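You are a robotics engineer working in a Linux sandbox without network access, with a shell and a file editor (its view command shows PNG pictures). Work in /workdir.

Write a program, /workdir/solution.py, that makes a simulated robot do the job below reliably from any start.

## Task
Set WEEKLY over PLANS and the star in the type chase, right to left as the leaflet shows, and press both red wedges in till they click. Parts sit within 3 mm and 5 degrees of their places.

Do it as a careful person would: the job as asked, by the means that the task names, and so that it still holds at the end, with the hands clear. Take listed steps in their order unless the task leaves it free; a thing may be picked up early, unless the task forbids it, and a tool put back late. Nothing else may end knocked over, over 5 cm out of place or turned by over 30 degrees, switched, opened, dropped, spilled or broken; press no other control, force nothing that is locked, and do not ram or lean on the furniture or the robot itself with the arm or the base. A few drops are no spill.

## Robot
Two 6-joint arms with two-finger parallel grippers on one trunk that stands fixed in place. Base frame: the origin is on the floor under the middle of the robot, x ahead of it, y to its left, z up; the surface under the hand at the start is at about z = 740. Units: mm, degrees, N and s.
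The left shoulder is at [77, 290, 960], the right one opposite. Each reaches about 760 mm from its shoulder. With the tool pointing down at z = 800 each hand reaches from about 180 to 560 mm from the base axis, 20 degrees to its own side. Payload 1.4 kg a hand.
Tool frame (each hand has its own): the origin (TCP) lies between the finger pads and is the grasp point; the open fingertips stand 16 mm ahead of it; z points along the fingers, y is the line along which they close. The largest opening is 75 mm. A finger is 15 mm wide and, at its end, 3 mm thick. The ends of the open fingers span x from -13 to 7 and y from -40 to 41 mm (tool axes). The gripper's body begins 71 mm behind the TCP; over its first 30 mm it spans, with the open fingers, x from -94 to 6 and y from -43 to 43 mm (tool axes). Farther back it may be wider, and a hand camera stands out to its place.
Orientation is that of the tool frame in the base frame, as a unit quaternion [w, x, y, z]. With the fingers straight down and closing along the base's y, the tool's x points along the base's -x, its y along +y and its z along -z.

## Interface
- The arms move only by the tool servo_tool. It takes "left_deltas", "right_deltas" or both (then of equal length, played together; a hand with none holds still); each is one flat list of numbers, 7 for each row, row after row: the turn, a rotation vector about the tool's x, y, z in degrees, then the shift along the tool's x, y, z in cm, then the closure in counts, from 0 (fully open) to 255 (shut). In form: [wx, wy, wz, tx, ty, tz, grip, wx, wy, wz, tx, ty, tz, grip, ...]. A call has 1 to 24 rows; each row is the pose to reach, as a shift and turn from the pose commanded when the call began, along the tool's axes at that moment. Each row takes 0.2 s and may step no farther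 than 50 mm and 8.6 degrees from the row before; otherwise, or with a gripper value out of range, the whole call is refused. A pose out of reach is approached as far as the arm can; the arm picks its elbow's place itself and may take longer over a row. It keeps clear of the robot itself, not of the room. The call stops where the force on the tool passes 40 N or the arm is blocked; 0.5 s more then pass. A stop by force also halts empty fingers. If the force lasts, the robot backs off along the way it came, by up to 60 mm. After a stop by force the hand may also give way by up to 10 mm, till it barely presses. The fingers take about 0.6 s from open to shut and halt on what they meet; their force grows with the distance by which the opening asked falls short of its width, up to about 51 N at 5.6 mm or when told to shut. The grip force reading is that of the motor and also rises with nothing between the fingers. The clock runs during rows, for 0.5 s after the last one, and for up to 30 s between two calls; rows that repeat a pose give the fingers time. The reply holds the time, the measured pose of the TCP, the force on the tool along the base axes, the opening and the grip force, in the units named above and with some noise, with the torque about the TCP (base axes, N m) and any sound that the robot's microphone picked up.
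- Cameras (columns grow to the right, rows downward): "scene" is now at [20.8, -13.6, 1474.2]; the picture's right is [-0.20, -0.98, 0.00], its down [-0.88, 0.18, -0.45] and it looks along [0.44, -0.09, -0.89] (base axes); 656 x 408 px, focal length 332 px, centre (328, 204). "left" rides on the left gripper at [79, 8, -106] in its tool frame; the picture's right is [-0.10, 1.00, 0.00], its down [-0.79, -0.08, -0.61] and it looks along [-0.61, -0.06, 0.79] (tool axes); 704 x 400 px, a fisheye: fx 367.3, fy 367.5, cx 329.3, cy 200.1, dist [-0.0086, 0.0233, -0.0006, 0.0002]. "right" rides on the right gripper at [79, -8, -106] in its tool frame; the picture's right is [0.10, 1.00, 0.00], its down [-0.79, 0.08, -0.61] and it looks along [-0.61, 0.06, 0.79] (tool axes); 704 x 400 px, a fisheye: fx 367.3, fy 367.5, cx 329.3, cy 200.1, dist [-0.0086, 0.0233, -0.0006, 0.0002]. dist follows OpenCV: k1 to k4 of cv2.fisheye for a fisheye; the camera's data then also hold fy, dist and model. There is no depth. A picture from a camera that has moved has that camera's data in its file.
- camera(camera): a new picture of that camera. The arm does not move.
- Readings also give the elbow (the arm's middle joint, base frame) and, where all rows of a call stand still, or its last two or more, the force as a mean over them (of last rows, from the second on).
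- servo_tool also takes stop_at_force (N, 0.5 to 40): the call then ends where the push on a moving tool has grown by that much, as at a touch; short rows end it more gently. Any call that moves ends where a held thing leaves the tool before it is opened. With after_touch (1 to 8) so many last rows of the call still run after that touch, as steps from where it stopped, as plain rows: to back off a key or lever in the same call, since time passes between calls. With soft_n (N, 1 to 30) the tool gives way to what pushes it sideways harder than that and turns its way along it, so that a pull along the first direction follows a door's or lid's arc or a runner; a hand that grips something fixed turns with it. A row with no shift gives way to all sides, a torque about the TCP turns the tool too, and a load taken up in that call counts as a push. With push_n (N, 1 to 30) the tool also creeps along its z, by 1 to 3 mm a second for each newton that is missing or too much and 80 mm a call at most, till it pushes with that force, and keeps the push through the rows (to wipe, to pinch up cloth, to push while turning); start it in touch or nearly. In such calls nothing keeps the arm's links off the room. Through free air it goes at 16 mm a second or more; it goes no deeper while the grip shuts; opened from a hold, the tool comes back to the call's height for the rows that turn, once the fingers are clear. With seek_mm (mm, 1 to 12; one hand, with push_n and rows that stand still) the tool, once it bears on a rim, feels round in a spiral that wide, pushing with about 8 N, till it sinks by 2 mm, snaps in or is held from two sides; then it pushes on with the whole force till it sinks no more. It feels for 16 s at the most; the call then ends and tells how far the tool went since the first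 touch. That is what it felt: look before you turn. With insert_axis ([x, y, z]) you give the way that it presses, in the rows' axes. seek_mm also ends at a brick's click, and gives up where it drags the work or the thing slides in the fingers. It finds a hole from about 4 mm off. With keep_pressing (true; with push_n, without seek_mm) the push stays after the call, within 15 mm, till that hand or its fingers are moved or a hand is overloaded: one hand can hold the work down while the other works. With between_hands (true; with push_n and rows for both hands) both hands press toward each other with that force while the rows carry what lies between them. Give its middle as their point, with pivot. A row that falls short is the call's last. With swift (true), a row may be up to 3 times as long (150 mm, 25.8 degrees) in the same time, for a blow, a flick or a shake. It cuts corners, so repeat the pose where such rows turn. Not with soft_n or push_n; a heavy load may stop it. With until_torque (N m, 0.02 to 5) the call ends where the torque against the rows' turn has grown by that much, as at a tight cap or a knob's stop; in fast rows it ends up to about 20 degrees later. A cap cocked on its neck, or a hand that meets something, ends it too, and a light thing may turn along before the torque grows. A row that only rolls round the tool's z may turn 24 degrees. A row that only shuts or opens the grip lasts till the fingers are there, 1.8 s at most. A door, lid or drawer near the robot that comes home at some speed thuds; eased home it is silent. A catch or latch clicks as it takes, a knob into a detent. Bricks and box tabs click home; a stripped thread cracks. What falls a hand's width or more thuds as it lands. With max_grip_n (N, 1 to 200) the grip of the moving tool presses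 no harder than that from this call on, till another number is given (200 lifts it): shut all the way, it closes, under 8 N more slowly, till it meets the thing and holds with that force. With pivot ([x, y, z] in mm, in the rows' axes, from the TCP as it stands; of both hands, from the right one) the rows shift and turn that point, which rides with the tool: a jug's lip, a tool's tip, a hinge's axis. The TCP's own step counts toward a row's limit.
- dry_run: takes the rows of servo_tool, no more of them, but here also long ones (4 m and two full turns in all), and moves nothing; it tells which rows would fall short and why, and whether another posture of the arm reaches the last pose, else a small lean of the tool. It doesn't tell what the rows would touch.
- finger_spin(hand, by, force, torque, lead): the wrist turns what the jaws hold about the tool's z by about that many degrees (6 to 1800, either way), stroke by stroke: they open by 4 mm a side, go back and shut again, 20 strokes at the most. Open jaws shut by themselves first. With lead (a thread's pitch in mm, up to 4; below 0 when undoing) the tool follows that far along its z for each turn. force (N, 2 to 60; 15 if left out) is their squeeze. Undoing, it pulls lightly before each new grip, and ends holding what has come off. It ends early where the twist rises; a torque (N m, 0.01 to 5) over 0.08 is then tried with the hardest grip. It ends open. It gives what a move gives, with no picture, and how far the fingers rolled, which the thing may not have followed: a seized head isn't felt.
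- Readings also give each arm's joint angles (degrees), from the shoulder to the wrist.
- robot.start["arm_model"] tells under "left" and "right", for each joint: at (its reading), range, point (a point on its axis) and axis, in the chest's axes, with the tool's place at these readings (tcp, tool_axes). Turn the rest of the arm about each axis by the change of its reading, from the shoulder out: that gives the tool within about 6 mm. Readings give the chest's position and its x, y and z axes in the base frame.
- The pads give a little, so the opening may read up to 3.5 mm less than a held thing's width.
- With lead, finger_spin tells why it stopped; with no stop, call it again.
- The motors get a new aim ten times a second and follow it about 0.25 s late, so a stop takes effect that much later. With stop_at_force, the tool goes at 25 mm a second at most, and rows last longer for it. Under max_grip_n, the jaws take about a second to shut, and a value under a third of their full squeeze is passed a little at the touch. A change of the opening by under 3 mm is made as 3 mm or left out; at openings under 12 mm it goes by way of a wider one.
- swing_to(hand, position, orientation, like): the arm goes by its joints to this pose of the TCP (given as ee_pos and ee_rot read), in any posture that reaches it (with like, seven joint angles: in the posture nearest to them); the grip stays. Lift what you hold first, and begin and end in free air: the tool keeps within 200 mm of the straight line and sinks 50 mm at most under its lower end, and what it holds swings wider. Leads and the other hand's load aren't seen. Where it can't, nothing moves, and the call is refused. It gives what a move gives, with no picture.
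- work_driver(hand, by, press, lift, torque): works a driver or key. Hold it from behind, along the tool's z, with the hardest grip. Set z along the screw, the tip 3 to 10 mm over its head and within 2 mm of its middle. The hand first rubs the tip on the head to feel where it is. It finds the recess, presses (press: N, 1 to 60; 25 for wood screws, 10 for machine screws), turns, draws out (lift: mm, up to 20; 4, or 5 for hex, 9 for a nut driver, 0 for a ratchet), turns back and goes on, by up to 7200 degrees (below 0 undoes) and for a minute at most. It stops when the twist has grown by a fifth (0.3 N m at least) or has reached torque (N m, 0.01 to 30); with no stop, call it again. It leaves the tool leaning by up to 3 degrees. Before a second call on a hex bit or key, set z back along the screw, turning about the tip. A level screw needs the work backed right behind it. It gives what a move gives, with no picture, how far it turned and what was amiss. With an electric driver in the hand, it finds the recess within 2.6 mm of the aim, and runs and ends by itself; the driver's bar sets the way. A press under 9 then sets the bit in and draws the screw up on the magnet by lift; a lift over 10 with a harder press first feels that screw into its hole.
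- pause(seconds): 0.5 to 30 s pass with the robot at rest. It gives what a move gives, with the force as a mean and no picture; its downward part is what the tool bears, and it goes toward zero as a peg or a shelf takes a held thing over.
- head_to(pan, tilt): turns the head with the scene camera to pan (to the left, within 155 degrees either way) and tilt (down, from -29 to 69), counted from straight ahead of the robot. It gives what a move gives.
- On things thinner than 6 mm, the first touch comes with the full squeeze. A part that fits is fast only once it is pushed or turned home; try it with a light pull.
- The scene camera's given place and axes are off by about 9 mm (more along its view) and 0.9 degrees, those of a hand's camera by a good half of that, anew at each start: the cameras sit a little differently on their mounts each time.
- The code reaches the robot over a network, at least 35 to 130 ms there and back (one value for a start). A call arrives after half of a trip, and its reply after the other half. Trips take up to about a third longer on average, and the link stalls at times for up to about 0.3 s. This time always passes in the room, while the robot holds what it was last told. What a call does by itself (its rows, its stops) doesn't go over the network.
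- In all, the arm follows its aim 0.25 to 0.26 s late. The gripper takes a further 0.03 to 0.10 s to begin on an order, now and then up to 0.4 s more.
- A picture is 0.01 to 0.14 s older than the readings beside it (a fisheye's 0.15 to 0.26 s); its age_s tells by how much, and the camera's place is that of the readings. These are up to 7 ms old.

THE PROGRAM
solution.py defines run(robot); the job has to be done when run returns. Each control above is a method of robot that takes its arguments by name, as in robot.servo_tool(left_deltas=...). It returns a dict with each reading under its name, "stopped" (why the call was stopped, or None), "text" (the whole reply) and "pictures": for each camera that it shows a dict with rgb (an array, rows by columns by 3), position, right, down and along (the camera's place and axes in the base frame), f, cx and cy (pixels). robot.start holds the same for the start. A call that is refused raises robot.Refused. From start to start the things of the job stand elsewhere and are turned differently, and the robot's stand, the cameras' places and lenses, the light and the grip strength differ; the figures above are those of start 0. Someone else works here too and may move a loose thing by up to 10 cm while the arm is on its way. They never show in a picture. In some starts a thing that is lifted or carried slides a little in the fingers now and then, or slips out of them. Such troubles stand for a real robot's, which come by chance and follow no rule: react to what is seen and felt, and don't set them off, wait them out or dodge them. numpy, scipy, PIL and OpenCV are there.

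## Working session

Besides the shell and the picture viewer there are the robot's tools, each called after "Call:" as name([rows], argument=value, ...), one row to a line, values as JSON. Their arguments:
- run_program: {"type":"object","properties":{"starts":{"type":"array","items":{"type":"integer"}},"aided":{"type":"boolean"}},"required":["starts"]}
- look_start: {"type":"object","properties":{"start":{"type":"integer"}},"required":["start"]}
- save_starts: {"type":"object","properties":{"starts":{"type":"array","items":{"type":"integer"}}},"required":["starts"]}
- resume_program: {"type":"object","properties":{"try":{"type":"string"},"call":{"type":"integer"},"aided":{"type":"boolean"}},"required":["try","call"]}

Start 0 reads:
time_s: 0.0
left_ee_pos: [304.0, 141.2, 986.5]
left_ee_rot: [0.004, 0.006, 1.0, 0.006]
left_ft_force: [-0.6, 0.0, -0.6]
left_moment: [0.02, -0.02, -0.01]
left_width: 74.9
left_finger_force: 0.1
left_joint angles: [29.4, 12.4, 0.0, 89.3, 78.2, 90.8, 28.7]
left_elbow: [127.0, 262.0, 1217.8]
right_ee_pos: [276.5, -437.5, 954.7]
right_ee_rot: [-0.009, 0.006, 1.0, -0.002]
right_ft_force: [0.1, 0.8, 0.2]
right_moment: [0.01, 0.0, -0.01]
right_width: 74.9
right_finger_force: 0.0
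right_joint angles: [-27.5, 6.0, 0.0, 104.2, 70.6, 90.7, -26.8]
right_elbow: [101.9, -322.1, 1223.1]
chest position: [0.1, 0.1, 959.9]
chest axes: [[1.0, 0.0004, 0.0], [-0.0004, 1.0, 0.0], [0.0, 0.0, 1.0]]
head pan, tilt: [-11.5, 63.5]
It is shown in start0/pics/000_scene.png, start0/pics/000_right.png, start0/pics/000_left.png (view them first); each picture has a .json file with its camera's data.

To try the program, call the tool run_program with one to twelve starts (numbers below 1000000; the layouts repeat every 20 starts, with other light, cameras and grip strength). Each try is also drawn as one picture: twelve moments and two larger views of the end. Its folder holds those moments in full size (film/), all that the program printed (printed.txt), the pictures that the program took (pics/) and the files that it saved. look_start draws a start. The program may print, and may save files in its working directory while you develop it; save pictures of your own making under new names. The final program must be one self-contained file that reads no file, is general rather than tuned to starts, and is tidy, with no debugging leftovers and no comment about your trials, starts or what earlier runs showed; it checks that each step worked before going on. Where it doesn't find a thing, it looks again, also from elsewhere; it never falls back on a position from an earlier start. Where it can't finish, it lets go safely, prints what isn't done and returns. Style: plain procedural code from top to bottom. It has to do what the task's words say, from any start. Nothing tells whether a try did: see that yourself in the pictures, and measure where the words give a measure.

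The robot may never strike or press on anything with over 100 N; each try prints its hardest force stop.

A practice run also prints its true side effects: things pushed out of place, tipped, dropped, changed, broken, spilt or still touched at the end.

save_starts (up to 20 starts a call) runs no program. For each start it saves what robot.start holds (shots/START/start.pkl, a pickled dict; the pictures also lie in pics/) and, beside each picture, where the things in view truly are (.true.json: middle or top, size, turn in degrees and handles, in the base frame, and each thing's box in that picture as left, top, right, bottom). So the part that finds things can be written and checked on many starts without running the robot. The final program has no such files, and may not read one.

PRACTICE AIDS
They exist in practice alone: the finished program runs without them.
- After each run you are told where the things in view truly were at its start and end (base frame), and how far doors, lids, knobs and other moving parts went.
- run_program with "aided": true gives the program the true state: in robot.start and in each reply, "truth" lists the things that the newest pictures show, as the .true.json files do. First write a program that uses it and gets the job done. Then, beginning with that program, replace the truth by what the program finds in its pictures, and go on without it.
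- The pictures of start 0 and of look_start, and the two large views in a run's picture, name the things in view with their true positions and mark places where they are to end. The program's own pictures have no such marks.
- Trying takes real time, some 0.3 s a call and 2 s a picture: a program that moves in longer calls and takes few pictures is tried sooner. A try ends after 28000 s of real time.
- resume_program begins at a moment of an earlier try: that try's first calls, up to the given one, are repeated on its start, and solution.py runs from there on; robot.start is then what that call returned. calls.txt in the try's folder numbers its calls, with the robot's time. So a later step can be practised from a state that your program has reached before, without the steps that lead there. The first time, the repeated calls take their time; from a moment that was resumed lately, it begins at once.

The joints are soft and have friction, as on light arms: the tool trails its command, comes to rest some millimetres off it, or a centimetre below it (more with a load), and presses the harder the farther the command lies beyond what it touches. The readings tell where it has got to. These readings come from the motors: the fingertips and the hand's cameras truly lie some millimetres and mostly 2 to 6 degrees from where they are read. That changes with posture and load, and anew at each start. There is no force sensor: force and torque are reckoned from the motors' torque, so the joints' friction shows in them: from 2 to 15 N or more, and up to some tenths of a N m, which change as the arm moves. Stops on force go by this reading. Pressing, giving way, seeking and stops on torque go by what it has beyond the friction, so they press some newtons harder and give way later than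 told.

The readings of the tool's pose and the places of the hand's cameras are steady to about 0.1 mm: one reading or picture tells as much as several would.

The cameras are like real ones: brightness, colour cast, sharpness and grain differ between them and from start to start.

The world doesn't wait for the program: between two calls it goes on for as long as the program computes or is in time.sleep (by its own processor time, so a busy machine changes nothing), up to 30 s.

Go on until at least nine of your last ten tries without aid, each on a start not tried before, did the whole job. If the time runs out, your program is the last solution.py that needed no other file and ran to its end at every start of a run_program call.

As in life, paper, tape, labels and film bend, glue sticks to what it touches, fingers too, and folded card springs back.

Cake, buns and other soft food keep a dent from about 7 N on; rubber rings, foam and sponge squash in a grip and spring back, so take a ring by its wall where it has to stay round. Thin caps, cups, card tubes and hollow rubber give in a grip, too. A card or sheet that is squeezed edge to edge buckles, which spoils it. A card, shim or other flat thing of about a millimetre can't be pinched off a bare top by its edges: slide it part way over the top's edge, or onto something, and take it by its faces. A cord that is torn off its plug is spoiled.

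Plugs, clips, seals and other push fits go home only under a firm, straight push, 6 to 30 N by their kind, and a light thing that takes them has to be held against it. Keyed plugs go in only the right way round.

```bash
cd /workdir && ls -laR . | head -50 && cat start0/pics/*.json && nproc && free -g && python3 -V && python3 -c "import cv2, numpy, scipy; print(cv2.__version__, numpy.__version__, scipy.__version__)"
```

```text
.:
total 16
drwxr-xr-x  4 agent agent 4096 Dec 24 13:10 .
drwxr-xr-x 22 root  root  4096 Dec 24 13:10 ..
drwxr-xr-x  2 agent agent 4096 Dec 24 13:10 pics
drwxr-xr-x  3 agent agent 4096 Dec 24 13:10 start0

./pics:
total 8
drwxr-xr-x 2 agent agent 4096 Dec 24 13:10 .
drwxr-xr-x 4 agent agent 4096 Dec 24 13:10 ..

./start0:
total 12
drwxr-xr-x 3 agent agent 4096 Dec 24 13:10 .
drwxr-xr-x 4 agent agent 4096 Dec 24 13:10 ..
drwxr-xr-x 2 agent agent 4096 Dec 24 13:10 pics

./start0/pics:
total 1176
drwxr-xr-x 2 agent agent   4096 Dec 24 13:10 .
drwxr-xr-x 3 agent agent   4096 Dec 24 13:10 ..
-rw-r--r-- 1 agent agent    272 Jan  1  1970 000_left.json
-rw-r--r-- 1 agent agent 424388 Jan  1  1970 000_left.png
-rw-r--r-- 1 agent agent    275 Jan  1  1970 000_right.json
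-rw-r--r-- 1 agent agent 355242 Jan  1  1970 000_right.png
-rw-r--r-- 1 agent agent    193 Jan  1  1970 000_scene.json
-rw-r--r-- 1 agent agent 398526 Jan  1  1970 000_scene.png
{"position": [224.3, 148.9, 1093.0], "right": [0.11, 0.9938, 0.0102], "down": [0.7813, -0.0929, 0.6172], "along": [0.6144, -0.0599, -0.7867], "f": 367.3, "cx": 329.3, "cy": 200.1, "fy": 367.5, "dist": [-0.0086, 0.0233, -0.0006, 0.0002], "model": "fisheye", "age_s": 0.205}{"position": [197.9, -444.1, 1062.1], "right": [-0.0848, 0.9964, -0.0046], "down": [0.7997, 0.0709, 0.5962], "along": [0.5944, 0.0468, -0.8028], "f": 367.3, "cx": 329.3, "cy": 200.1, "fy": 367.5, "dist": [-0.0086, 0.0233, -0.0006, 0.0002], "model": "fisheye", "age_s": 0.223}{"position": [20.8, -13.6, 1474.2], "right": [-0.1991, -0.98, 0.0], "down": [-0.877, 0.1781, -0.4463], "along": [0.4374, -0.0888, -0.8949], "f": 331.5, "cx": 328.0, "cy": 204.0, "age_s": 0.046}2
               total        used        free      shared  buff/cache   available
Mem:               3           0           3           0           0           3
Swap:              0           0           0
Python 3.13.15
4.12.0 2.3.5 1.16.1
```

View /workdir/start0/pics/000_scene.png

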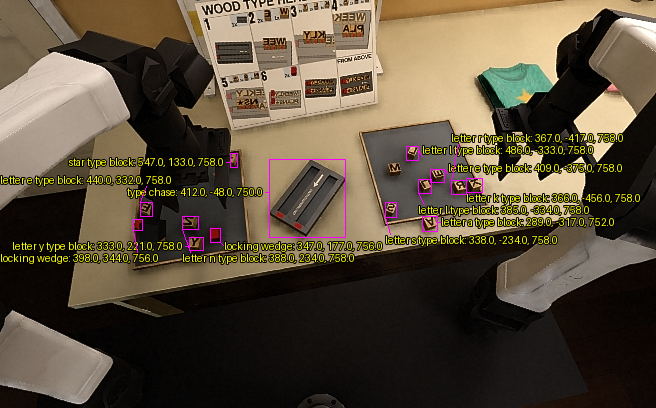

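View /workdir/start0/pics/000_right.png

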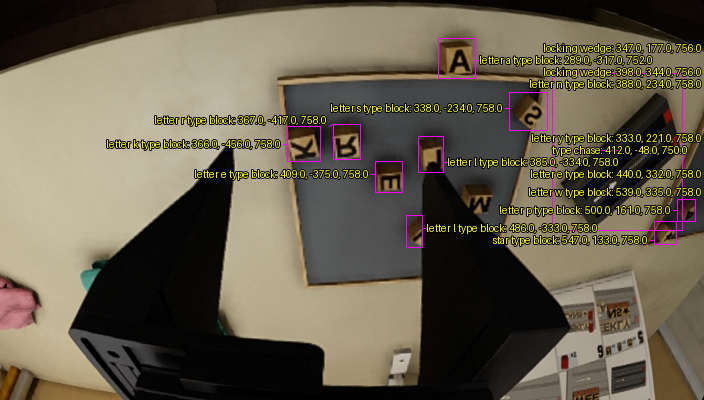

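View /workdir/start0/pics/000_left.png

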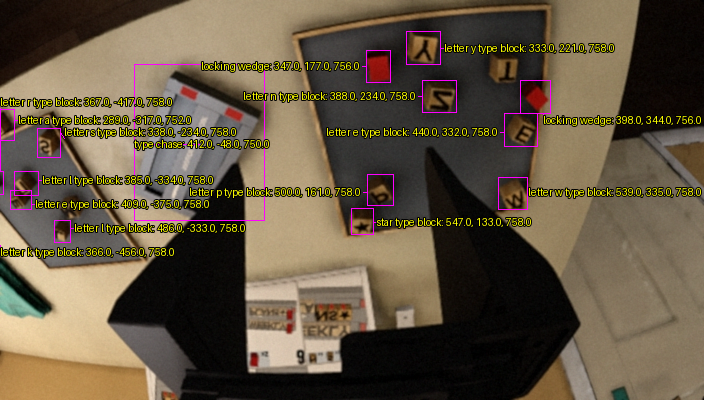

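Call:
save_starts(starts=[0,1,2,3,4,5,6,7,8,9,10,11,12,13,14,15,16,17,18,19])

```text
shots/0: start.pkl, pics/000_scene.true.json, pics/000_right.true.json, pics/000_left.true.json
shots/1: start.pkl, pics/000_scene.true.json, pics/000_right.true.json, pics/000_left.true.json
shots/2: start.pkl, pics/000_scene.true.json, pics/000_right.true.json, pics/000_left.true.json
shots/3: start.pkl, pics/000_scene.true.json, pics/000_right.true.json, pics/000_left.true.json
shots/4: start.pkl, pics/000_scene.true.json, pics/000_right.true.json, pics/000_left.true.json
shots/5: start.pkl, pics/000_scene.true.json, pics/000_right.true.json, pics/000_left.true.json
shots/6: start.pkl, pics/000_scene.true.json, pics/000_right.true.json, pics/000_left.true.json
shots/7: start.pkl, pics/000_scene.true.json, pics/000_right.true.json, pics/000_left.true.json
shots/8: start.pkl, pics/000_scene.true.json, pics/000_right.true.json, pics/000_left.true.json
shots/9: start.pkl, pics/000_scene.true.json, pics/000_right.true.json, pics/000_left.true.json
shots/10: start.pkl, pics/000_scene.true.json, pics/000_right.true.json, pics/000_left.true.json
shots/11: start.pkl, pics/000_scene.true.json, pics/000_right.true.json, pics/000_left.true.json
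shots/12: start.pkl, pics/000_scene.true.json, pics/000_right.true.json, pics/000_left.true.json
shots/13: start.pkl, pics/000_scene.true.json, pics/000_right.true.json, pics/000_left.true.json
shots/14: start.pkl, pics/000_scene.true.json, pics/000_right.true.json, pics/000_left.true.json
shots/15: start.pkl, pics/000_scene.true.json, pics/000_right.true.json, pics/000_left.true.json
shots/16: start.pkl, pics/000_scene.true.json, pics/000_right.true.json, pics/000_left.true.json
shots/17: start.pkl, pics/000_scene.true.json, pics/000_right.true.json, pics/000_left.true.json
shots/18: start.pkl, pics/000_scene.true.json, pics/000_right.true.json, pics/000_left.true.json
shots/19: start.pkl, pics/000_scene.true.json, pics/000_right.true.json, pics/000_left.true.json
```

Call:
look_start(start=1)

```text
time_s: 0.0
left_ee_pos: [316.1, 239.4, 979.6]
left_ee_rot: [0.002, 0.004, 1.0, 0.005]
left_ft_force: [0.1, 0.1, -0.6]
left_moment: [0.03, 0.01, -0.01]
left_width: 75.0
left_finger_force: 0.0
left_joint angles: [11.8, 7.3, 0.0, 96.8, 75.7, 90.6, 11.3]
left_elbow: [112.8, 288.8, 1222.2]
right_ee_pos: [291.2, -410.5, 954.1]
right_ee_rot: [-0.014, 0.006, 1.0, -0.002]
right_ft_force: [0.5, 0.0, 0.0]
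right_moment: [0.0, -0.02, 0.02]
right_width: 75.0
right_finger_force: 0.0
right_joint angles: [-21.5, 6.9, 0.0, 103.4, 71.0, 90.8, -20.8]
right_elbow: [108.0, -319.0, 1221.9]
chest position: [-0.1, -0.1, 959.9]
chest axes: [[1.0, 0.0004, 0.0], [-0.0004, 1.0, 0.0], [0.0, 0.0, 1.0]]
head pan, tilt: [4.4, 66.0]
pictures: runs/002_start1/pics/000_scene.png, runs/002_start1/pics/000_right.png, runs/002_start1/pics/000_left.png
```

```bash
cd /workdir && ls -R shots/0 runs; cat shots/0/pics/000_scene.true.json; echo; python3 -c "
import pickle
d=pickle.load(open('shots/0/start.pkl','rb'))
for k,v in d.items():
    if k=='pictures':
        for c,p in v.items(): print(c,{a:(b if a!='rgb' else b.shape) for a,b in p.items()})
    else: print(k,':',v)
"
```

```text
runs:
002_start1

runs/002_start1:
pics

runs/002_start1/pics:
000_left.json
000_left.png
000_right.json
000_right.png
000_scene.json
000_scene.png

shots/0:
pics
start.pkl

shots/0/pics:
000_left.json
000_left.png
000_left.true.json
000_right.json
000_right.png
000_right.true.json
000_scene.json
000_scene.png
000_scene.true.json
{"time_s": 0.0, "things": [{"name": "type chase", "centre": [412.0, -48.0, 750.0], "size": [178.0, 104.0, 20.0], "yaw": -42.0, "tilt": 0, "foot_top_z": [740.0, 760.0], "box": [269, 159, 345, 237]}, {"name": "letter w type block", "centre": [539.0, 335.0, 758.0], "size": [29.0, 24.0, 23.0], "yaw": 117.0, "tilt": 0, "foot_top_z": [746.0, 769.0]}, {"name": "letter e type block", "centre": [409.0, -375.0, 758.0], "size": [20.0, 24.0, 23.0], "yaw": -176.0, "tilt": 0, "foot_top_z": [746.0, 769.0], "box": [430, 169, 444, 182]}, {"name": "letter e type block", "centre": [440.0, 332.0, 758.0], "size": [20.0, 24.0, 23.0], "yaw": -119.0, "tilt": 0, "foot_top_z": [746.0, 769.0], "box": [140, 202, 152, 216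]}, {"name": "letter k type block", "centre": [366.0, -456.0, 758.0], "size": [22.0, 24.0, 23.0], "yaw": 9.0, "tilt": 0, "foot_top_z": [746.0, 769.0], "box": [466, 178, 482, 192]}, {"name": "letter l type block", "centre": [385.0, -334.0, 758.0], "size": [18.0, 24.0, 23.0], "yaw": 100.0, "tilt": 0, "foot_top_z": [746.0, 769.0], "box": [418, 179, 431, 193]}, {"name": "letter y type block", "centre": [333.0, 221.0, 758.0], "size": [22.0, 24.0, 23.0], "yaw": -103.0, "tilt": 0, "foot_top_z": [746.0, 769.0], "box": [189, 237, 203, 250]}, {"name": "letter p type block", "centre": [500.0, 161.0, 758.0], "size": [20.0, 24.0, 23.0], "yaw": -67.0, "tilt": 0, "foot_top_z": [746.0, 769.0]}, {"name": "letter l type block", "centre": [486.0, -333.0, 758.0], "size": [18.0, 24.0, 23.0], "yaw": -128.0, "tilt": 0, "foot_top_z": [746.0, 769.0], "box": [406, 146, 418, 160]}, {"name": "letter a type block", "centre": [289.0, -317.0, 752.0], "size": [23.0, 24.0, 23.0], "yaw": 96.0, "tilt": 0, "foot_top_z": [740.0, 763.0], "box": [422, 216, 437, 231]}, {"name": "letter n type block", "centre": [388.0, 234.0, 758.0], "size": [24.0, 24.0, 23.0], "yaw": -15.0, "tilt": 0, "foot_top_z": [746.0, 769.0], "box": [182, 216, 198, 229]}, {"name": "letter s type block", "centre": [338.0, -234.0, 758.0], "size": [18.0, 24.0, 23.0], "yaw": -124.0, "tilt": 0, "foot_top_z": [746.0, 769.0], "box": [385, 202, 396, 217]}, {"name": "star type block", "centre": [547.0, 133.0, 758.0], "size": [27.0, 24.0, 23.0], "yaw": 164.0, "tilt": 0, "foot_top_z": [746.0, 769.0], "box": [230, 153, 237, 167]}, {"name": "locking wedge", "centre": [398.0, 344.0, 756.0], "size": [18.0, 24.0, 21.0], "yaw": 134.0, "tilt": 0, "foot_top_z": [746.0, 767.0], "box": [133, 219, 142, 230]}, {"name": "locking wedge", "centre": [347.0, 177.0,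 756.0], "size": [18.0, 24.0, 21.0], "yaw": 90.0, "tilt": 0, "foot_top_z": [746.0, 767.0], "box": [210, 228, 220, 242]}, {"name": "letter r type block", "centre": [367.0, -417.0, 758.0], "size": [22.0, 24.0, 23.0], "yaw": -86.0, "tilt": 0, "foot_top_z": [746.0, 769.0], "box": [451, 180, 466, 194]}]}
stopped : None
text : time_s: 0.0
left_ee_pos: [304.0, 141.2, 986.5]
left_ee_rot: [0.004, 0.006, 1.0, 0.006]
left_ft_force: [-0.6, 0.0, -0.6]
left_moment: [0.02, -0.02, -0.01]
left_width: 74.9
left_finger_force: 0.1
left_joint angles: [29.4, 12.4, 0.0, 89.3, 78.2, 90.8, 28.7]
left_elbow: [127.0, 262.0, 1217.8]
right_ee_pos: [276.5, -437.5, 954.7]
right_ee_rot: [-0.009, 0.006, 1.0, -0.002]
right_ft_force: [0.1, 0.8, 0.2]
right_moment: [0.01, 0.0, -0.01]
right_width: 74.9
right_finger_force: 0.0
right_joint angles: [-27.5, 6.0, 0.0, 104.2, 70.6, 90.7, -26.8]
right_elbow: [101.9, -322.1, 1223.1]
chest position: [0.1, 0.1, 959.9]
chest axes: [[1.0, 0.0004, 0.0], [-0.0004, 1.0, 0.0], [0.0, 0.0, 1.0]]
head pan, tilt: [-11.5, 63.5]
time_s : 0.0
left_ee_pos : [304.0, 141.2, 986.5]
left_ee_rot : [0.004, 0.006, 1.0, 0.006]
left_ft_force : [-0.6, 0.0, -0.6]
left_moment : [0.02, -0.02, -0.01]
left_width : 74.9
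left_finger_force : 0.1
left_joint angles : [29.4, 12.4, 0.0, 89.3, 78.2, 90.8, 28.7]
left_elbow : [127.0, 262.0, 1217.8]
right_ee_pos : [276.5, -437.5, 954.7]
right_ee_rot : [-0.009, 0.006, 1.0, -0.002]
right_ft_force : [0.1, 0.8, 0.2]
right_moment : [0.01, 0.0, -0.01]
right_width : 74.9
right_finger_force : 0.0
right_joint angles : [-27.5, 6.0, 0.0, 104.2, 70.6, 90.7, -26.8]
right_elbow : [101.9, -322.1, 1223.1]
chest position : [0.1, 0.1, 959.9]
chest axes : [[1.0, 0.0004, 0.0], [-0.0004, 1.0, 0.0], [0.0, 0.0, 1.0]]
head pan, tilt : [-11.5, 63.5]
scene {'position': array([  20.8,  -13.6, 1474.2]), 'right': array([-0.1991, -0.98  ,  0.    ]), 'down': array([-0.877 ,  0.1781, -0.4463]), 'along': array([ 0.4374, -0.0888, -0.8949]), 'f': 331.5, 'cx': 328.0, 'cy': 204.0, 'age_s': 0.046, 'rgb': (408, 656, 3)}
right {'position': array([ 197.9, -444.1, 1062.1]), 'right': array([-0.0848,  0.9964, -0.0046]), 'down': array([0.7997, 0.0709, 0.5962]), 'along': array([ 0.5944,  0.0468, -0.8028]), 'f': 367.3, 'cx': 329.3, 'cy': 200.1, 'fy': 367.5, 'dist': array([-0.0086,  0.0233, -0.0006,  0.0002]), 'model': 'fisheye', 'age_s': 0.223, 'rgb': (400, 704, 3)}
left {'position': array([ 224.3,  148.9, 1093. ]), 'right': array([0.11  , 0.9938, 0.0102]), 'down': array([ 0.7813, -0.0929,  0.6172]), 'along': array([ 0.6144, -0.0599, -0.7867]), 'f': 367.3, 'cx': 329.3, 'cy': 200.1, 'fy': 367.5, 'dist': array([-0.0086,  0.0233, -0.0006,  0.0002]), 'model': 'fisheye', 'age_s': 0.205, 'rgb': (400, 704, 3)}
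arm_model : {'left': {'at': [29.37, 12.4, 0.0, 89.29, 78.21, 90.82, 28.67], 'range': [[-148.0, 173.0], [-88.0, 118.0], [0.0, 0.0], [2.0, 175.0], [-88.0, 88.0], [2.0, 178.0], [-118.0, 118.0]], 'point': [[60.0, 300.0, -40.9], [77.4, 290.2, 0.0], [77.4, 290.2, 0.0], [126.8, 262.4, 257.8], [346.5, 138.7, 266.9], [381.1, 119.3, 193.0], [346.9, 139.1, 157.6]], 'axis': [[0.0, 0.0, -1.0], [0.4904, 0.8715, 0.0], [0.0, 0.0, 0.0], [0.4904, 0.8715, 0.0], [0.4904, 0.8715, 0.0], [0.8715, -0.4904, 0.0016], [-0.0084, -0.0117, 0.9999]], 'slides': [False, False, False, False, False, False, False], 'tcp': [304.0, 141.2, 26.3], 'tool_axes': [[-0.9999, 0.0123, -0.0083], [0.0122, 0.9999, 0.0118], [0.0084, 0.0117, -0.9999]]}, 'right': {'at': [-27.54, 6.01, 0.0, 104.2, 70.6, 90.69, -26.83], 'range': [[-148.0, 173.0], [-88.0, 118.0], [0.0, 0.0], [2.0, 175.0], [-88.0, 88.0], [2.0, 178.0], [-118.0, 118.0]], 'point': [[60.0, -300.0, -40.9], [77.7, -309.2, 0.0], [77.7, -309.2, 0.0], [102.3, -322.0, 262.5], [324.5, -437.9, 234.2], [358.6, -455.7, 159.6], [322.9, -437.6, 124.9]], 'axis': [[0.0, 0.0, 1.0], [0.4624, 0.8867, 0.0], [0.0, 0.0, 0.0], [0.4624, 0.8867, 0.0], [0.4624, 0.8867, 0.0], [-0.8866, 0.4624, 0.0143], [-0.0183, -0.004, -0.9998]], 'slides': [False, False, False, False, False, False, False], 'tcp': [276.5, -437.6, -5.3], 'tool_axes': [[-0.9998, 0.0123, 0.0182], [0.0122, 0.9999, -0.0042], [-0.0183, -0.004, -0.9998]]}}
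```

View /workdir/runs/002_start1/pics/000_scene.png

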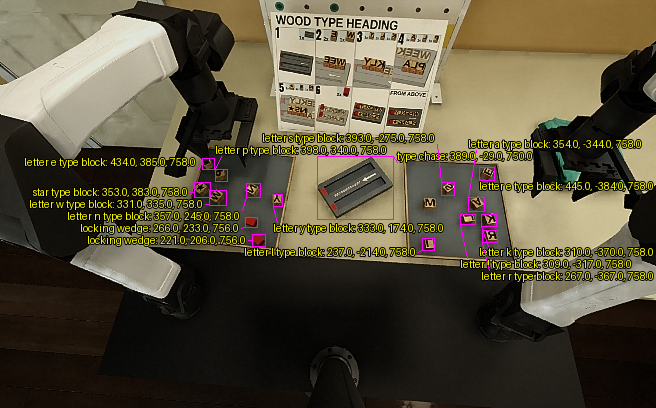

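```bash
cd /workdir && mkdir -p v && python3 -c "
import pickle,json,cv2,numpy as np
for s in range(20):
    T={}
    for c in ['scene','left','right']:
        for t in json.load(open(f'shots/{s}/pics/000_{c}.true.json'))['things']:
            T[(t['name'],tuple(t['centre']))]=t
    d=pickle.load(open(f'shots/{s}/start.pkl','rb'))
    print(s,'L',d['left_ee_pos'],'R',d['right_ee_pos'],d['head pan, tilt'],d['chest position'])
    print('   ',' '.join('%s(%d,%d,%d|%d)'%(t['name'].replace('letter ','').replace(' type block','').replace('locking ',''),*t['centre'],t['yaw']) for t in T.values()))
ims=[]
for s in range(20):
    d=pickle.load(open(f'shots/{s}/start.pkl','rb'))
    ims.append(d['pictures']['scene']['rgb'][:,:,::-1])
cv2.imwrite('v/a.png',np.vstack([np.hstack(ims[i*3:i*3+3]) for i in range(3)]))
cv2.imwrite('v/b.png',cv2.resize(ims[1][0:270,180:520],None,fx=4,fy=4,interpolation=cv2.INTER_CUBIC))
"
```

```text
0 L [304.0, 141.2, 986.5] R [276.5, -437.5, 954.7] [-11.5, 63.5] [0.1, 0.1, 959.9]
    type chase(412,-48,750|-42) w(539,335,758|117) e(409,-375,758|-176) e(440,332,758|-119) k(366,-456,758|9) l(385,-334,758|100) y(333,221,758|-103) p(500,161,758|-67) l(486,-333,758|-128) a(289,-317,752|96) n(388,234,758|-15) s(338,-234,758|-124) star(547,133,758|164) wedge(398,344,756|134) wedge(347,177,756|90) r(367,-417,758|-86)
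1 L [316.1, 239.4, 979.6] R [291.2, -410.5, 954.1] [4.4, 66.0] [-0.1, -0.1, 959.9]
    type chase(389,-29,750|-55) w(331,335,758|-27) e(445,-384,758|150) e(434,385,758|119) k(310,-370,758|-78) l(237,-214,758|97) y(333,174,758|97) p(398,340,758|21) l(309,-317,758|8) a(354,-344,758|121) n(357,245,758|-25) s(393,-275,758|40) star(353,383,758|-36) wedge(266,233,756|163) wedge(221,206,756|141) r(267,-367,758|-86)
2 L [323.7, 228.8, 958.5] R [309.4, -119.7, 959.1] [-12.9, 62.7] [0.1, -0.0, 959.9]
    type chase(349,-45,750|-110) w(373,280,758|-113) e(378,-411,758|-77) e(313,124,758|-15) k(332,-325,758|-23) l(449,-403,758|37) y(461,210,758|7) p(455,251,758|159) l(319,-416,758|113) a(439,-300,758|-73) n(317,290,758|77) s(234,-450,758|110) star(432,332,758|-54) wedge(279,162,756|-6) wedge(234,133,756|31) first type tray(338,220,745|-86)
3 L [307.9, 309.4, 984.7] R [270.5, 7.2, 986.5] [6.2, 66.3] [-0.1, -0.1, 960.0]
    type chase(278,25,750|55) w(317,431,758|62) e(382,-230,758|84) e(289,227,758|116) k(289,-297,758|142) l(400,-179,758|-19) y(453,376,758|-129) p(465,309,758|71) l(224,-193,758|45) a(335,-278,758|-139) n(417,324,758|-67) s(276,-173,758|-177) star(337,309,758|6) wedge(291,345,756|-131) wedge(270,264,756|-86) first type tray(344,340,745|-86)
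4 L [302.8, 251.4, 1026.2] R [300.3, -390.5, 954.8] [-3.1, 66.4] [0.2, 0.1, 960.0]
    type chase(304,50,750|-28) w(468,392,758|-149) e(435,-375,758|82) e(253,316,758|-131) k(252,-278,758|-6) l(395,-180,758|81) y(370,234,758|-124) p(458,336,758|-28) l(356,-349,758|162) a(453,-333,758|95) n(399,276,758|-165) s(318,-301,758|128) star(345,351,758|176) wedge(300,261,756|-123) wedge(251,220,756|-177) r(256,-330,758|-87)
5 L [302.0, 141.4, 958.5] R [266.8, -454.5, 956.3] [-13.6, 63.4] [0.1, -0.0, 960.2]
    type chase(402,-39,750|173) w(300,256,758|31) e(497,-321,758|-126) e(474,315,758|-115) k(351,-452,758|-1) l(424,-472,758|141) y(402,171,758|-115) p(378,242,758|-116) l(299,-257,758|-71) a(450,-412,758|5) n(470,147,758|16) s(260,-422,758|148) star(460,101,758|-144) wedge(320,185,756|75) wedge(306,123,756|129) r(303,-439,758|-84)
6 L [226.1, 497.0, 1006.9] R [287.8, -416.4, 992.3] [-6.0, 63.1] [-0.1, 0.0, 960.0]
    type chase(461,31,750|-171) w(346,285,758|24) e(411,-320,758|8) e(472,355,758|-111) k(473,-379,758|-125) l(404,-204,758|4) y(550,208,758|-40) p(524,259,758|174) l(539,-217,758|24) a(408,-270,758|16) n(419,342,758|-170) s(499,-217,758|-169) star(510,216,758|-98) wedge(396,288,756|-122) wedge(419,193,756|-58) r(369,-369,758|-82)
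7 L [345.5, 192.7, 959.1] R [275.7, -440.6, 956.6] [-6.5, 61.6] [0.1, 0.2, 960.0]
    type chase(375,-50,750|170) w(440,277,758|87) e(497,-468,758|-29) e(413,321,758|40) k(348,-369,758|5) l(500,-280,758|-68) y(426,163,758|-13) p(424,55,752|88) l(557,-380,758|-50) a(468,-387,758|-2) n(555,282,758|96) s(562,-196,749|85) star(503,258,758|-33) wedge(392,218,756|-76) wedge(386,128,756|40) r(363,-437,758|-84)
8 L [258.2, 462.6, 956.5] R [347.7, -185.4, 958.9] [-3.5, 61.0] [0.0, 0.0, 960.0]
    type chase(472,-39,750|147) w(430,204,758|-156) e(490,-420,758|-95) e(491,164,758|-67) k(547,-314,758|165) l(435,-190,758|-98) y(345,161,758|-91) p(500,315,758|36) l(389,-212,758|-65) a(459,-362,758|-128) n(505,240,758|-114) s(589,-304,758|-13) star(578,147,758|-142) wedge(424,292,756|-2) wedge(417,127,756|-117) m(491,-242,758|-99)
9 L [332.4, 256.0, 958.1] R [283.7, -424.4, 956.0] [-5.6, 62.3] [0.2, 0.0, 960.0]
    type chase(393,-19,750|-34) w(448,207,758|-155) e(527,-359,758|46) e(470,273,758|-165) k(354,-311,758|152) l(395,-269,758|77) y(517,382,758|113) p(338,301,758|59) l(308,-341,758|0) a(389,-420,758|-171) n(495,321,758|-139) s(451,-394,758|-3) star(554,251,758|-145) wedge(295,205,750|14) wedge(403,198,756|-39) r(348,-399,758|-92)
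10 L [326.6, 226.4, 959.5] R [285.0, -423.1, 953.6] [-6.9, 67.2] [-0.2, -0.1, 960.0]
    type chase(380,-7,750|39) w(325,207,758|-130) e(447,-384,758|92) e(425,170,758|-74) k(311,-314,758|63) l(396,-379,758|-20) y(204,317,758|157) p(409,216,758|57) l(292,-425,758|29) a(401,-432,758|-35) n(418,261,758|-84) s(295,-222,758|-9) star(338,343,758|-21) wedge(296,359,755|-52) wedge(221,197,756|14) r(246,-400,758|-96)
11 L [267.8, 293.0, 993.8] R [307.5, -376.3, 954.6] [4.2, 63.5] [-0.0, 0.0, 960.1]
    type chase(382,36,750|-108) w(399,359,758|-151) e(455,-352,758|-50) e(260,405,758|170) k(515,-369,758|175) l(476,-257,758|-58) y(250,313,758|72) p(484,425,758|-10) l(411,-277,758|-131) a(277,-264,758|18) n(485,277,758|-83) s(505,-192,758|-101) star(361,245,758|130) wedge(304,317,756|-128) wedge(315,251,756|14) r(326,-351,758|-80)
12 L [356.1, 173.2, 958.1] R [255.6, -89.3, 1005.5] [-8.8, 62.1] [-0.1, -0.1, 959.7]
    type chase(402,-83,750|-173) w(429,266,758|58) e(498,-373,758|32) e(509,250,758|-1) k(481,-308,758|-118) l(329,-236,758|58) y(375,139,758|-147) p(364,184,758|7) l(274,-281,758|153) a(401,-391,758|-155) n(266,239,758|-2) s(280,-216,758|-65) star(426,191,758|145) wedge(269,303,756|-129) wedge(298,150,756|-116) first type tray(384,234,745|-95)
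13 L [370.6, 258.6, 958.1] R [317.8, -90.2, 959.3] [0.3, 66.0] [-0.1, -0.2, 960.1]
    type chase(315,-48,750|111) w(322,297,758|30) e(449,-390,758|-76) e(362,214,758|34) k(261,-318,758|72) l(341,-202,752|-81) y(256,331,758|-86) p(437,251,758|-81) l(334,-406,758|46) a(393,-335,758|-173) n(374,166,758|-35) s(302,-265,758|-98) star(291,246,758|-29) wedge(239,244,756|-172) wedge(314,139,756|-49) first type tray(343,218,745|-91)
14 L [331.4, 212.5, 959.4] R [314.4, -101.7, 959.3] [-11.3, 61.4] [-0.0, -0.1, 960.1]
    type chase(447,-52,750|54) w(410,309,758|-102) e(538,-295,758|-172) e(463,205,758|-163) k(536,-359,758|153) l(491,-263,758|97) y(559,290,758|85) p(518,327,758|-121) l(406,-253,758|179) a(359,-316,758|178) n(367,168,758|-151) s(444,-451,758|151) star(455,298,758|171) wedge(356,251,756|-95) wedge(319,167,756|119) t(365,322,758|-101)
15 L [332.2, 311.9, 983.4] R [267.6, -31.3, 988.0] [13.2, 65.7] [-0.1, 0.0, 960.1]
    type chase(351,15,750|177) w(338,378,758|14) e(411,-247,758|-118) e(415,423,758|-174) k(324,-287,758|110) l(391,-324,758|12) y(319,266,758|37) p(437,375,758|159) l(466,-226,758|-145) a(443,-151,758|-15) n(359,223,758|-170) s(233,-187,758|-148) star(297,219,758|-62) wedge(238,317,756|126) wedge(243,217,756|4) first type tray(340,323,745|-84)
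16 L [334.7, 211.4, 958.2] R [292.3, -408.7, 955.4] [2.6, 66.2] [0.1, -0.1, 960.1]
    type chase(352,-5,750|28) w(362,340,758|-160) e(449,-304,758|179) e(331,390,758|-162) k(245,-219,758|35) l(394,-305,758|121) y(375,237,758|-118) p(461,370,758|178) l(328,-401,758|-115) a(215,-334,758|68) n(409,349,758|-113) s(303,-267,758|41) star(446,225,758|159) wedge(275,253,756|53) wedge(274,180,756|-76) r(252,-363,758|-93)
17 L [270.4, 448.6, 955.7] R [308.9, -538.5, 960.3] [0.5, 52.4] [-0.2, -0.0, 960.2]
    type chase(515,-86,750|-12) w(447,232,758|-173) e(499,-370,758|-120) e(512,167,758|180) k(512,-446,758|-92) l(569,-325,758|-147) y(542,108,758|-26) p(455,174,758|56) l(492,-526,752|68) a(549,-401,758|113) n(614,344,752|18) s(361,-283,758|-74) star(590,87,758|17) wedge(390,165,756|-164) wedge(395,77,756|-28) r(399,-436,758|-86)
18 L [270.0, 451.9, 1014.9] R [308.9, -121.3, 990.4] [-12.2, 60.6] [0.1, -0.1, 959.8]
    type chase(487,-88,750|145) w(386,285,758|11) e(451,-437,758|68) e(592,54,750|148) k(473,-375,758|0) l(596,-481,752|122) y(303,165,758|108) p(493,110,758|-111) l(504,-455,758|-133) a(543,-301,758|-52) n(411,147,758|-109) s(412,-332,758|-96) star(339,116,758|164) wedge(408,204,756|-159) wedge(379,48,750|-151) m(452,-283,758|-96)
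19 L [232.8, 494.2, 996.3] R [319.2, -86.9, 959.8] [4.1, 54.2] [-0.1, 0.0, 959.9]
    type chase(414,33,750|7) w(514,347,758|118) e(536,-193,758|172) e(524,290,758|-140) k(521,-387,752|93) l(324,-156,758|-5) y(441,257,758|-1) p(385,193,758|118) l(400,-195,758|43) a(459,-321,758|133) n(572,278,758|11) s(379,-115,758|25) star(510,190,758|-177) wedge(407,327,756|93) wedge(380,266,756|176) m(449,-156,758|-93)
```

View /workdir/v/a.png

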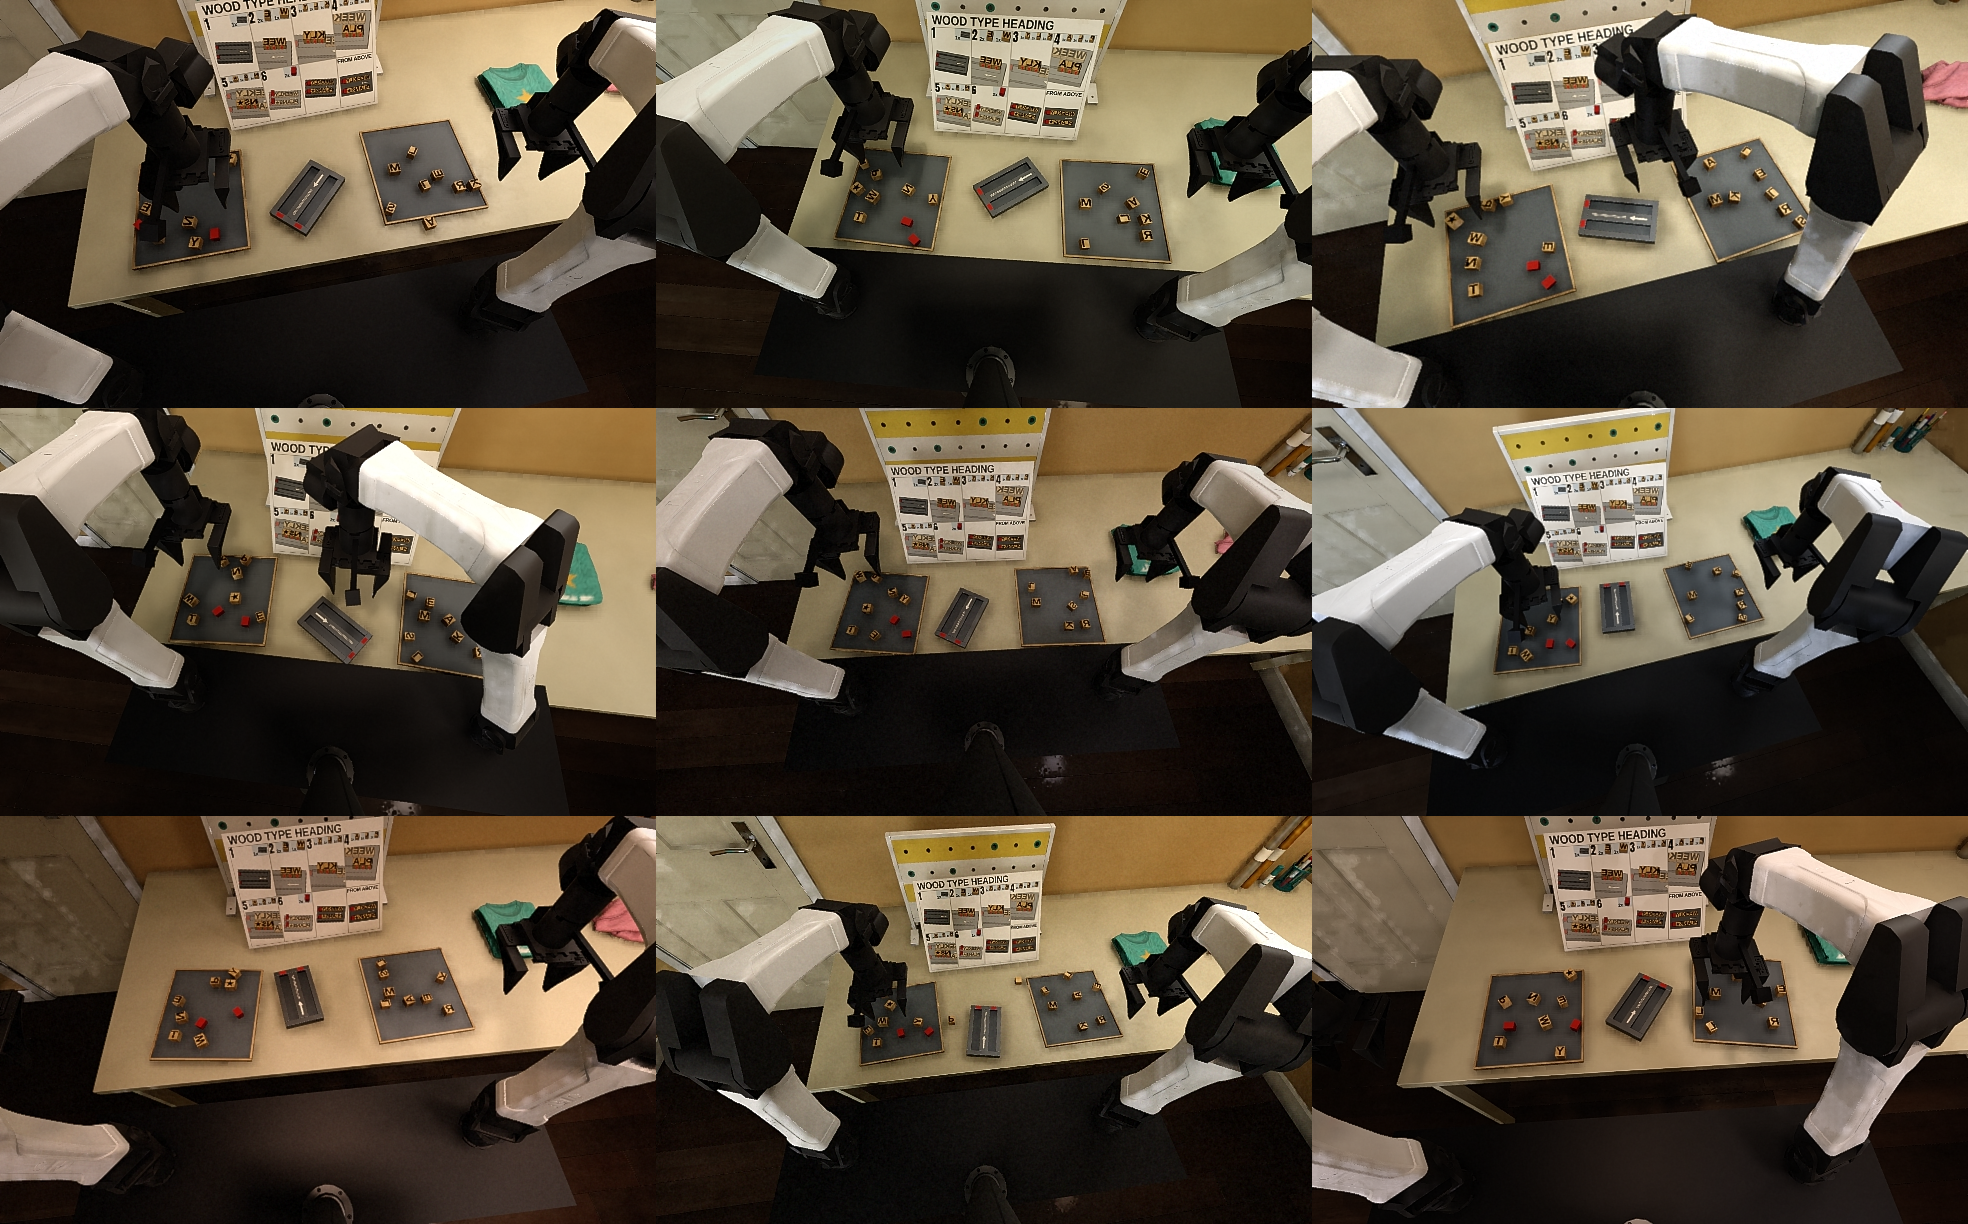

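View /workdir/v/b.png

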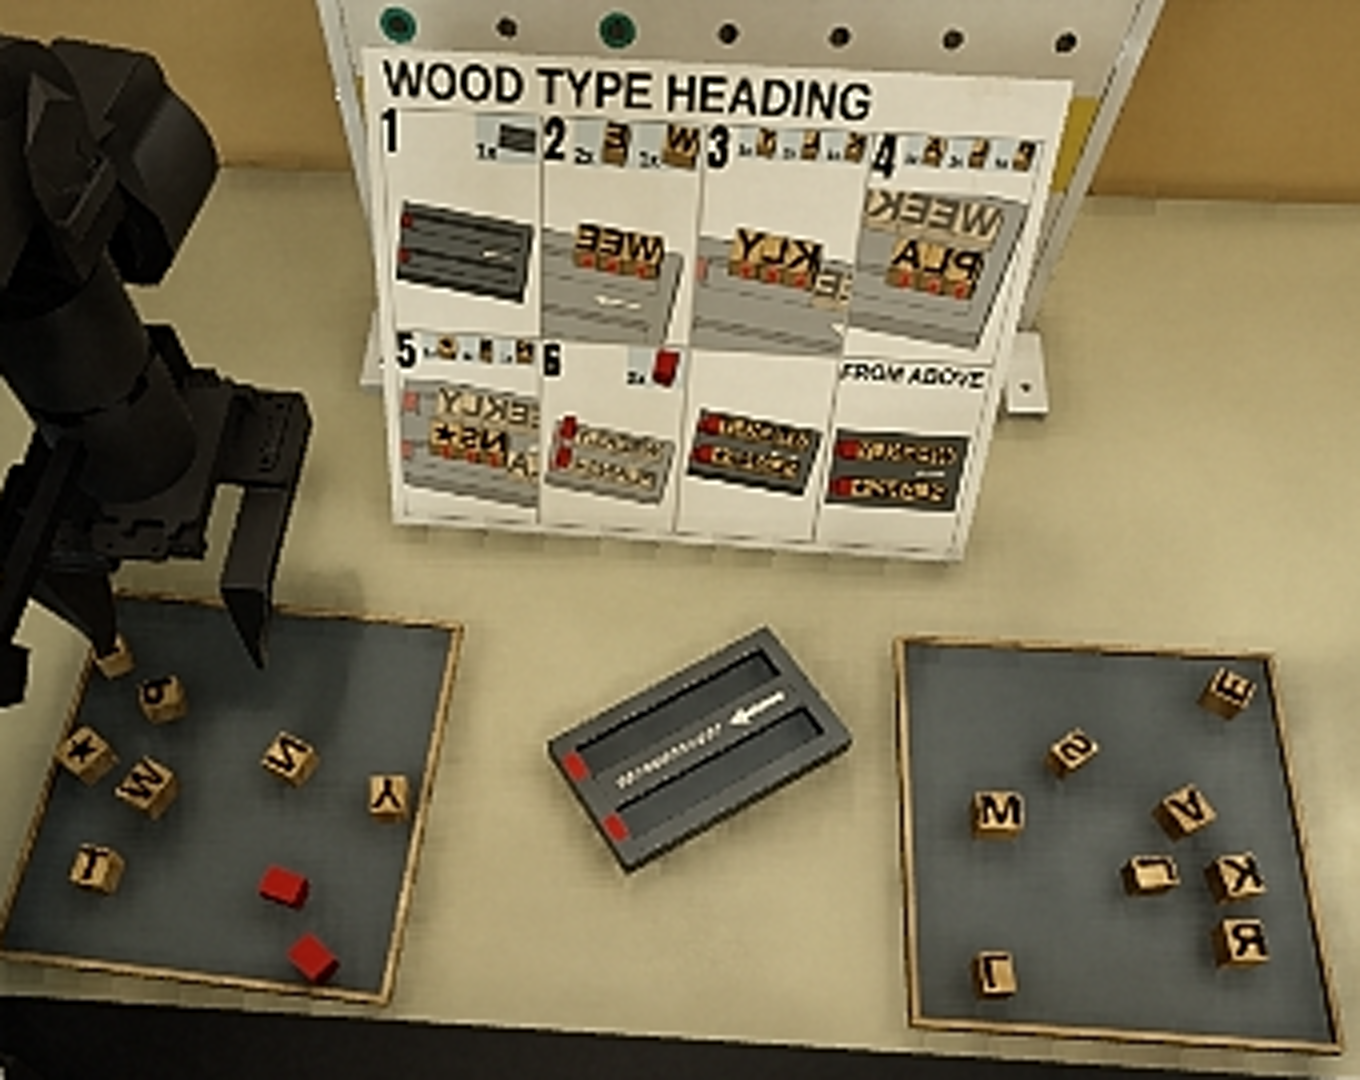

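```bash
mkdir -p /workdir/dev && cd /workdir && cat > dev/xlib.py <<'EOF'
import numpy as np, cv2, pickle, time
from scipy.spatial.transform import Rotation as Rot
LOG=[]
def qR(q): return Rot.from_quat([q[1],q[2],q[3],q[0]]).as_matrix()
def down(yaw, pitch=0, roll=0):
    R0=np.diag([-1.,1,-1])
    return Rot.from_euler('z',yaw,degrees=True).as_matrix()@R0@Rot.from_euler('yx',[pitch,roll],degrees=True).as_matrix()
class S: pass
def init(robot):
    S.robot=robot; S.last=robot.start; S.grip={'left':0,'right':0}
    LOG.append(('start',None,robot.start))
def pose(h): return np.array(S.last[h+'_ee_pos']), qR(S.last[h+'_ee_rot'])
def call(name,**kw):
    r=getattr(S.robot,name)(**kw); S.last=r; LOG.append((name,kw,r)); return r
def delta(h,dp,dR=None,grip=None,step=40,hold=0,**kw):
    p,R=pose(h)
    if grip is not None: S.grip[h]=grip
    t=R.T@np.array(dp,float); w=np.zeros(3) if dR is None else Rot.from_matrix(R.T@dR@R).as_rotvec(degrees=True)
    n=max(1,int(np.ceil(max(np.linalg.norm(t)/step,np.linalg.norm(w)/8))))
    n=min(n,24)
    rows=[]
    for i in list(range(1,n+1))+[n]*hold:
        rows+=list(w*i/n)+list(t*i/n/10)+[S.grip[h]]
    return call('servo_tool',**{h+'_deltas':[float(x) for x in rows]},**kw)
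def move(h,pos,Rt,it=1,**kw):
    for k in range(it):
        p,R=pose(h)
        r=delta(h,np.array(pos)-p,Rt@R.T,**kw)
        p,R=pose(h)
        print(h,'t',r['time_s'],'err',np.round(p-pos,1),np.round(Rot.from_matrix(R@Rt.T).as_rotvec(degrees=True),1),r['stopped'],r[h+'_ft_force'],r[h+'_joint angles'])
    return r
def shot(c): return call('camera',camera=c)
def save(): pickle.dump(LOG,open('log.pkl','wb'))
EOF
cat > dev/e1.py <<'EOF'
def run(robot):
    init(robot)
    print(robot.start.keys())
    try:
        c=np.array([389,-29,760.])
        r=move('right',[330,-300,950],down(0),it=1)
        print(r['text'], r.keys(), r['pictures'].keys())
        move('right',c+[20,0,130],down(0),it=2); print(shot('right')['text'])
        move('right',c+[20,0,70],down(0),it=2); shot('right')
        move('right',c+[0,0,35],down(35),it=2); shot('right')
        move('right',c+[0,0,35],down(-55),it=2); shot('right')
        move('right',c+[0,0,130],down(0),it=1)
        move('right',c+[70,0,60],down(0,-30),it=2); shot('right');shot('scene')
        move('right',c+[0,0,130],down(0),it=1)
        move('right',c+[60,0,130],down(0,50),it=2); shot('right');shot('scene')
        move('right',c+[60,0,130],down(0,70),it=2); shot('right');shot('scene')
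        move('right',[330,-300,950],down(0),it=1)
        move('left',[266,233,830],down(0),it=2); shot('left')
        move('left',[266,233,800],down(-40),it=2); shot('left')
        move('left',[266,233,800],down(50),it=2); shot('left')
        delta('left',[0,0,0],grip=255); shot('left')
        delta('left',[0,0,0],grip=128); shot('left')
    finally:
        save()
EOF
cat dev/xlib.py dev/e1.py > solution.py
```

```text
(no output)
```

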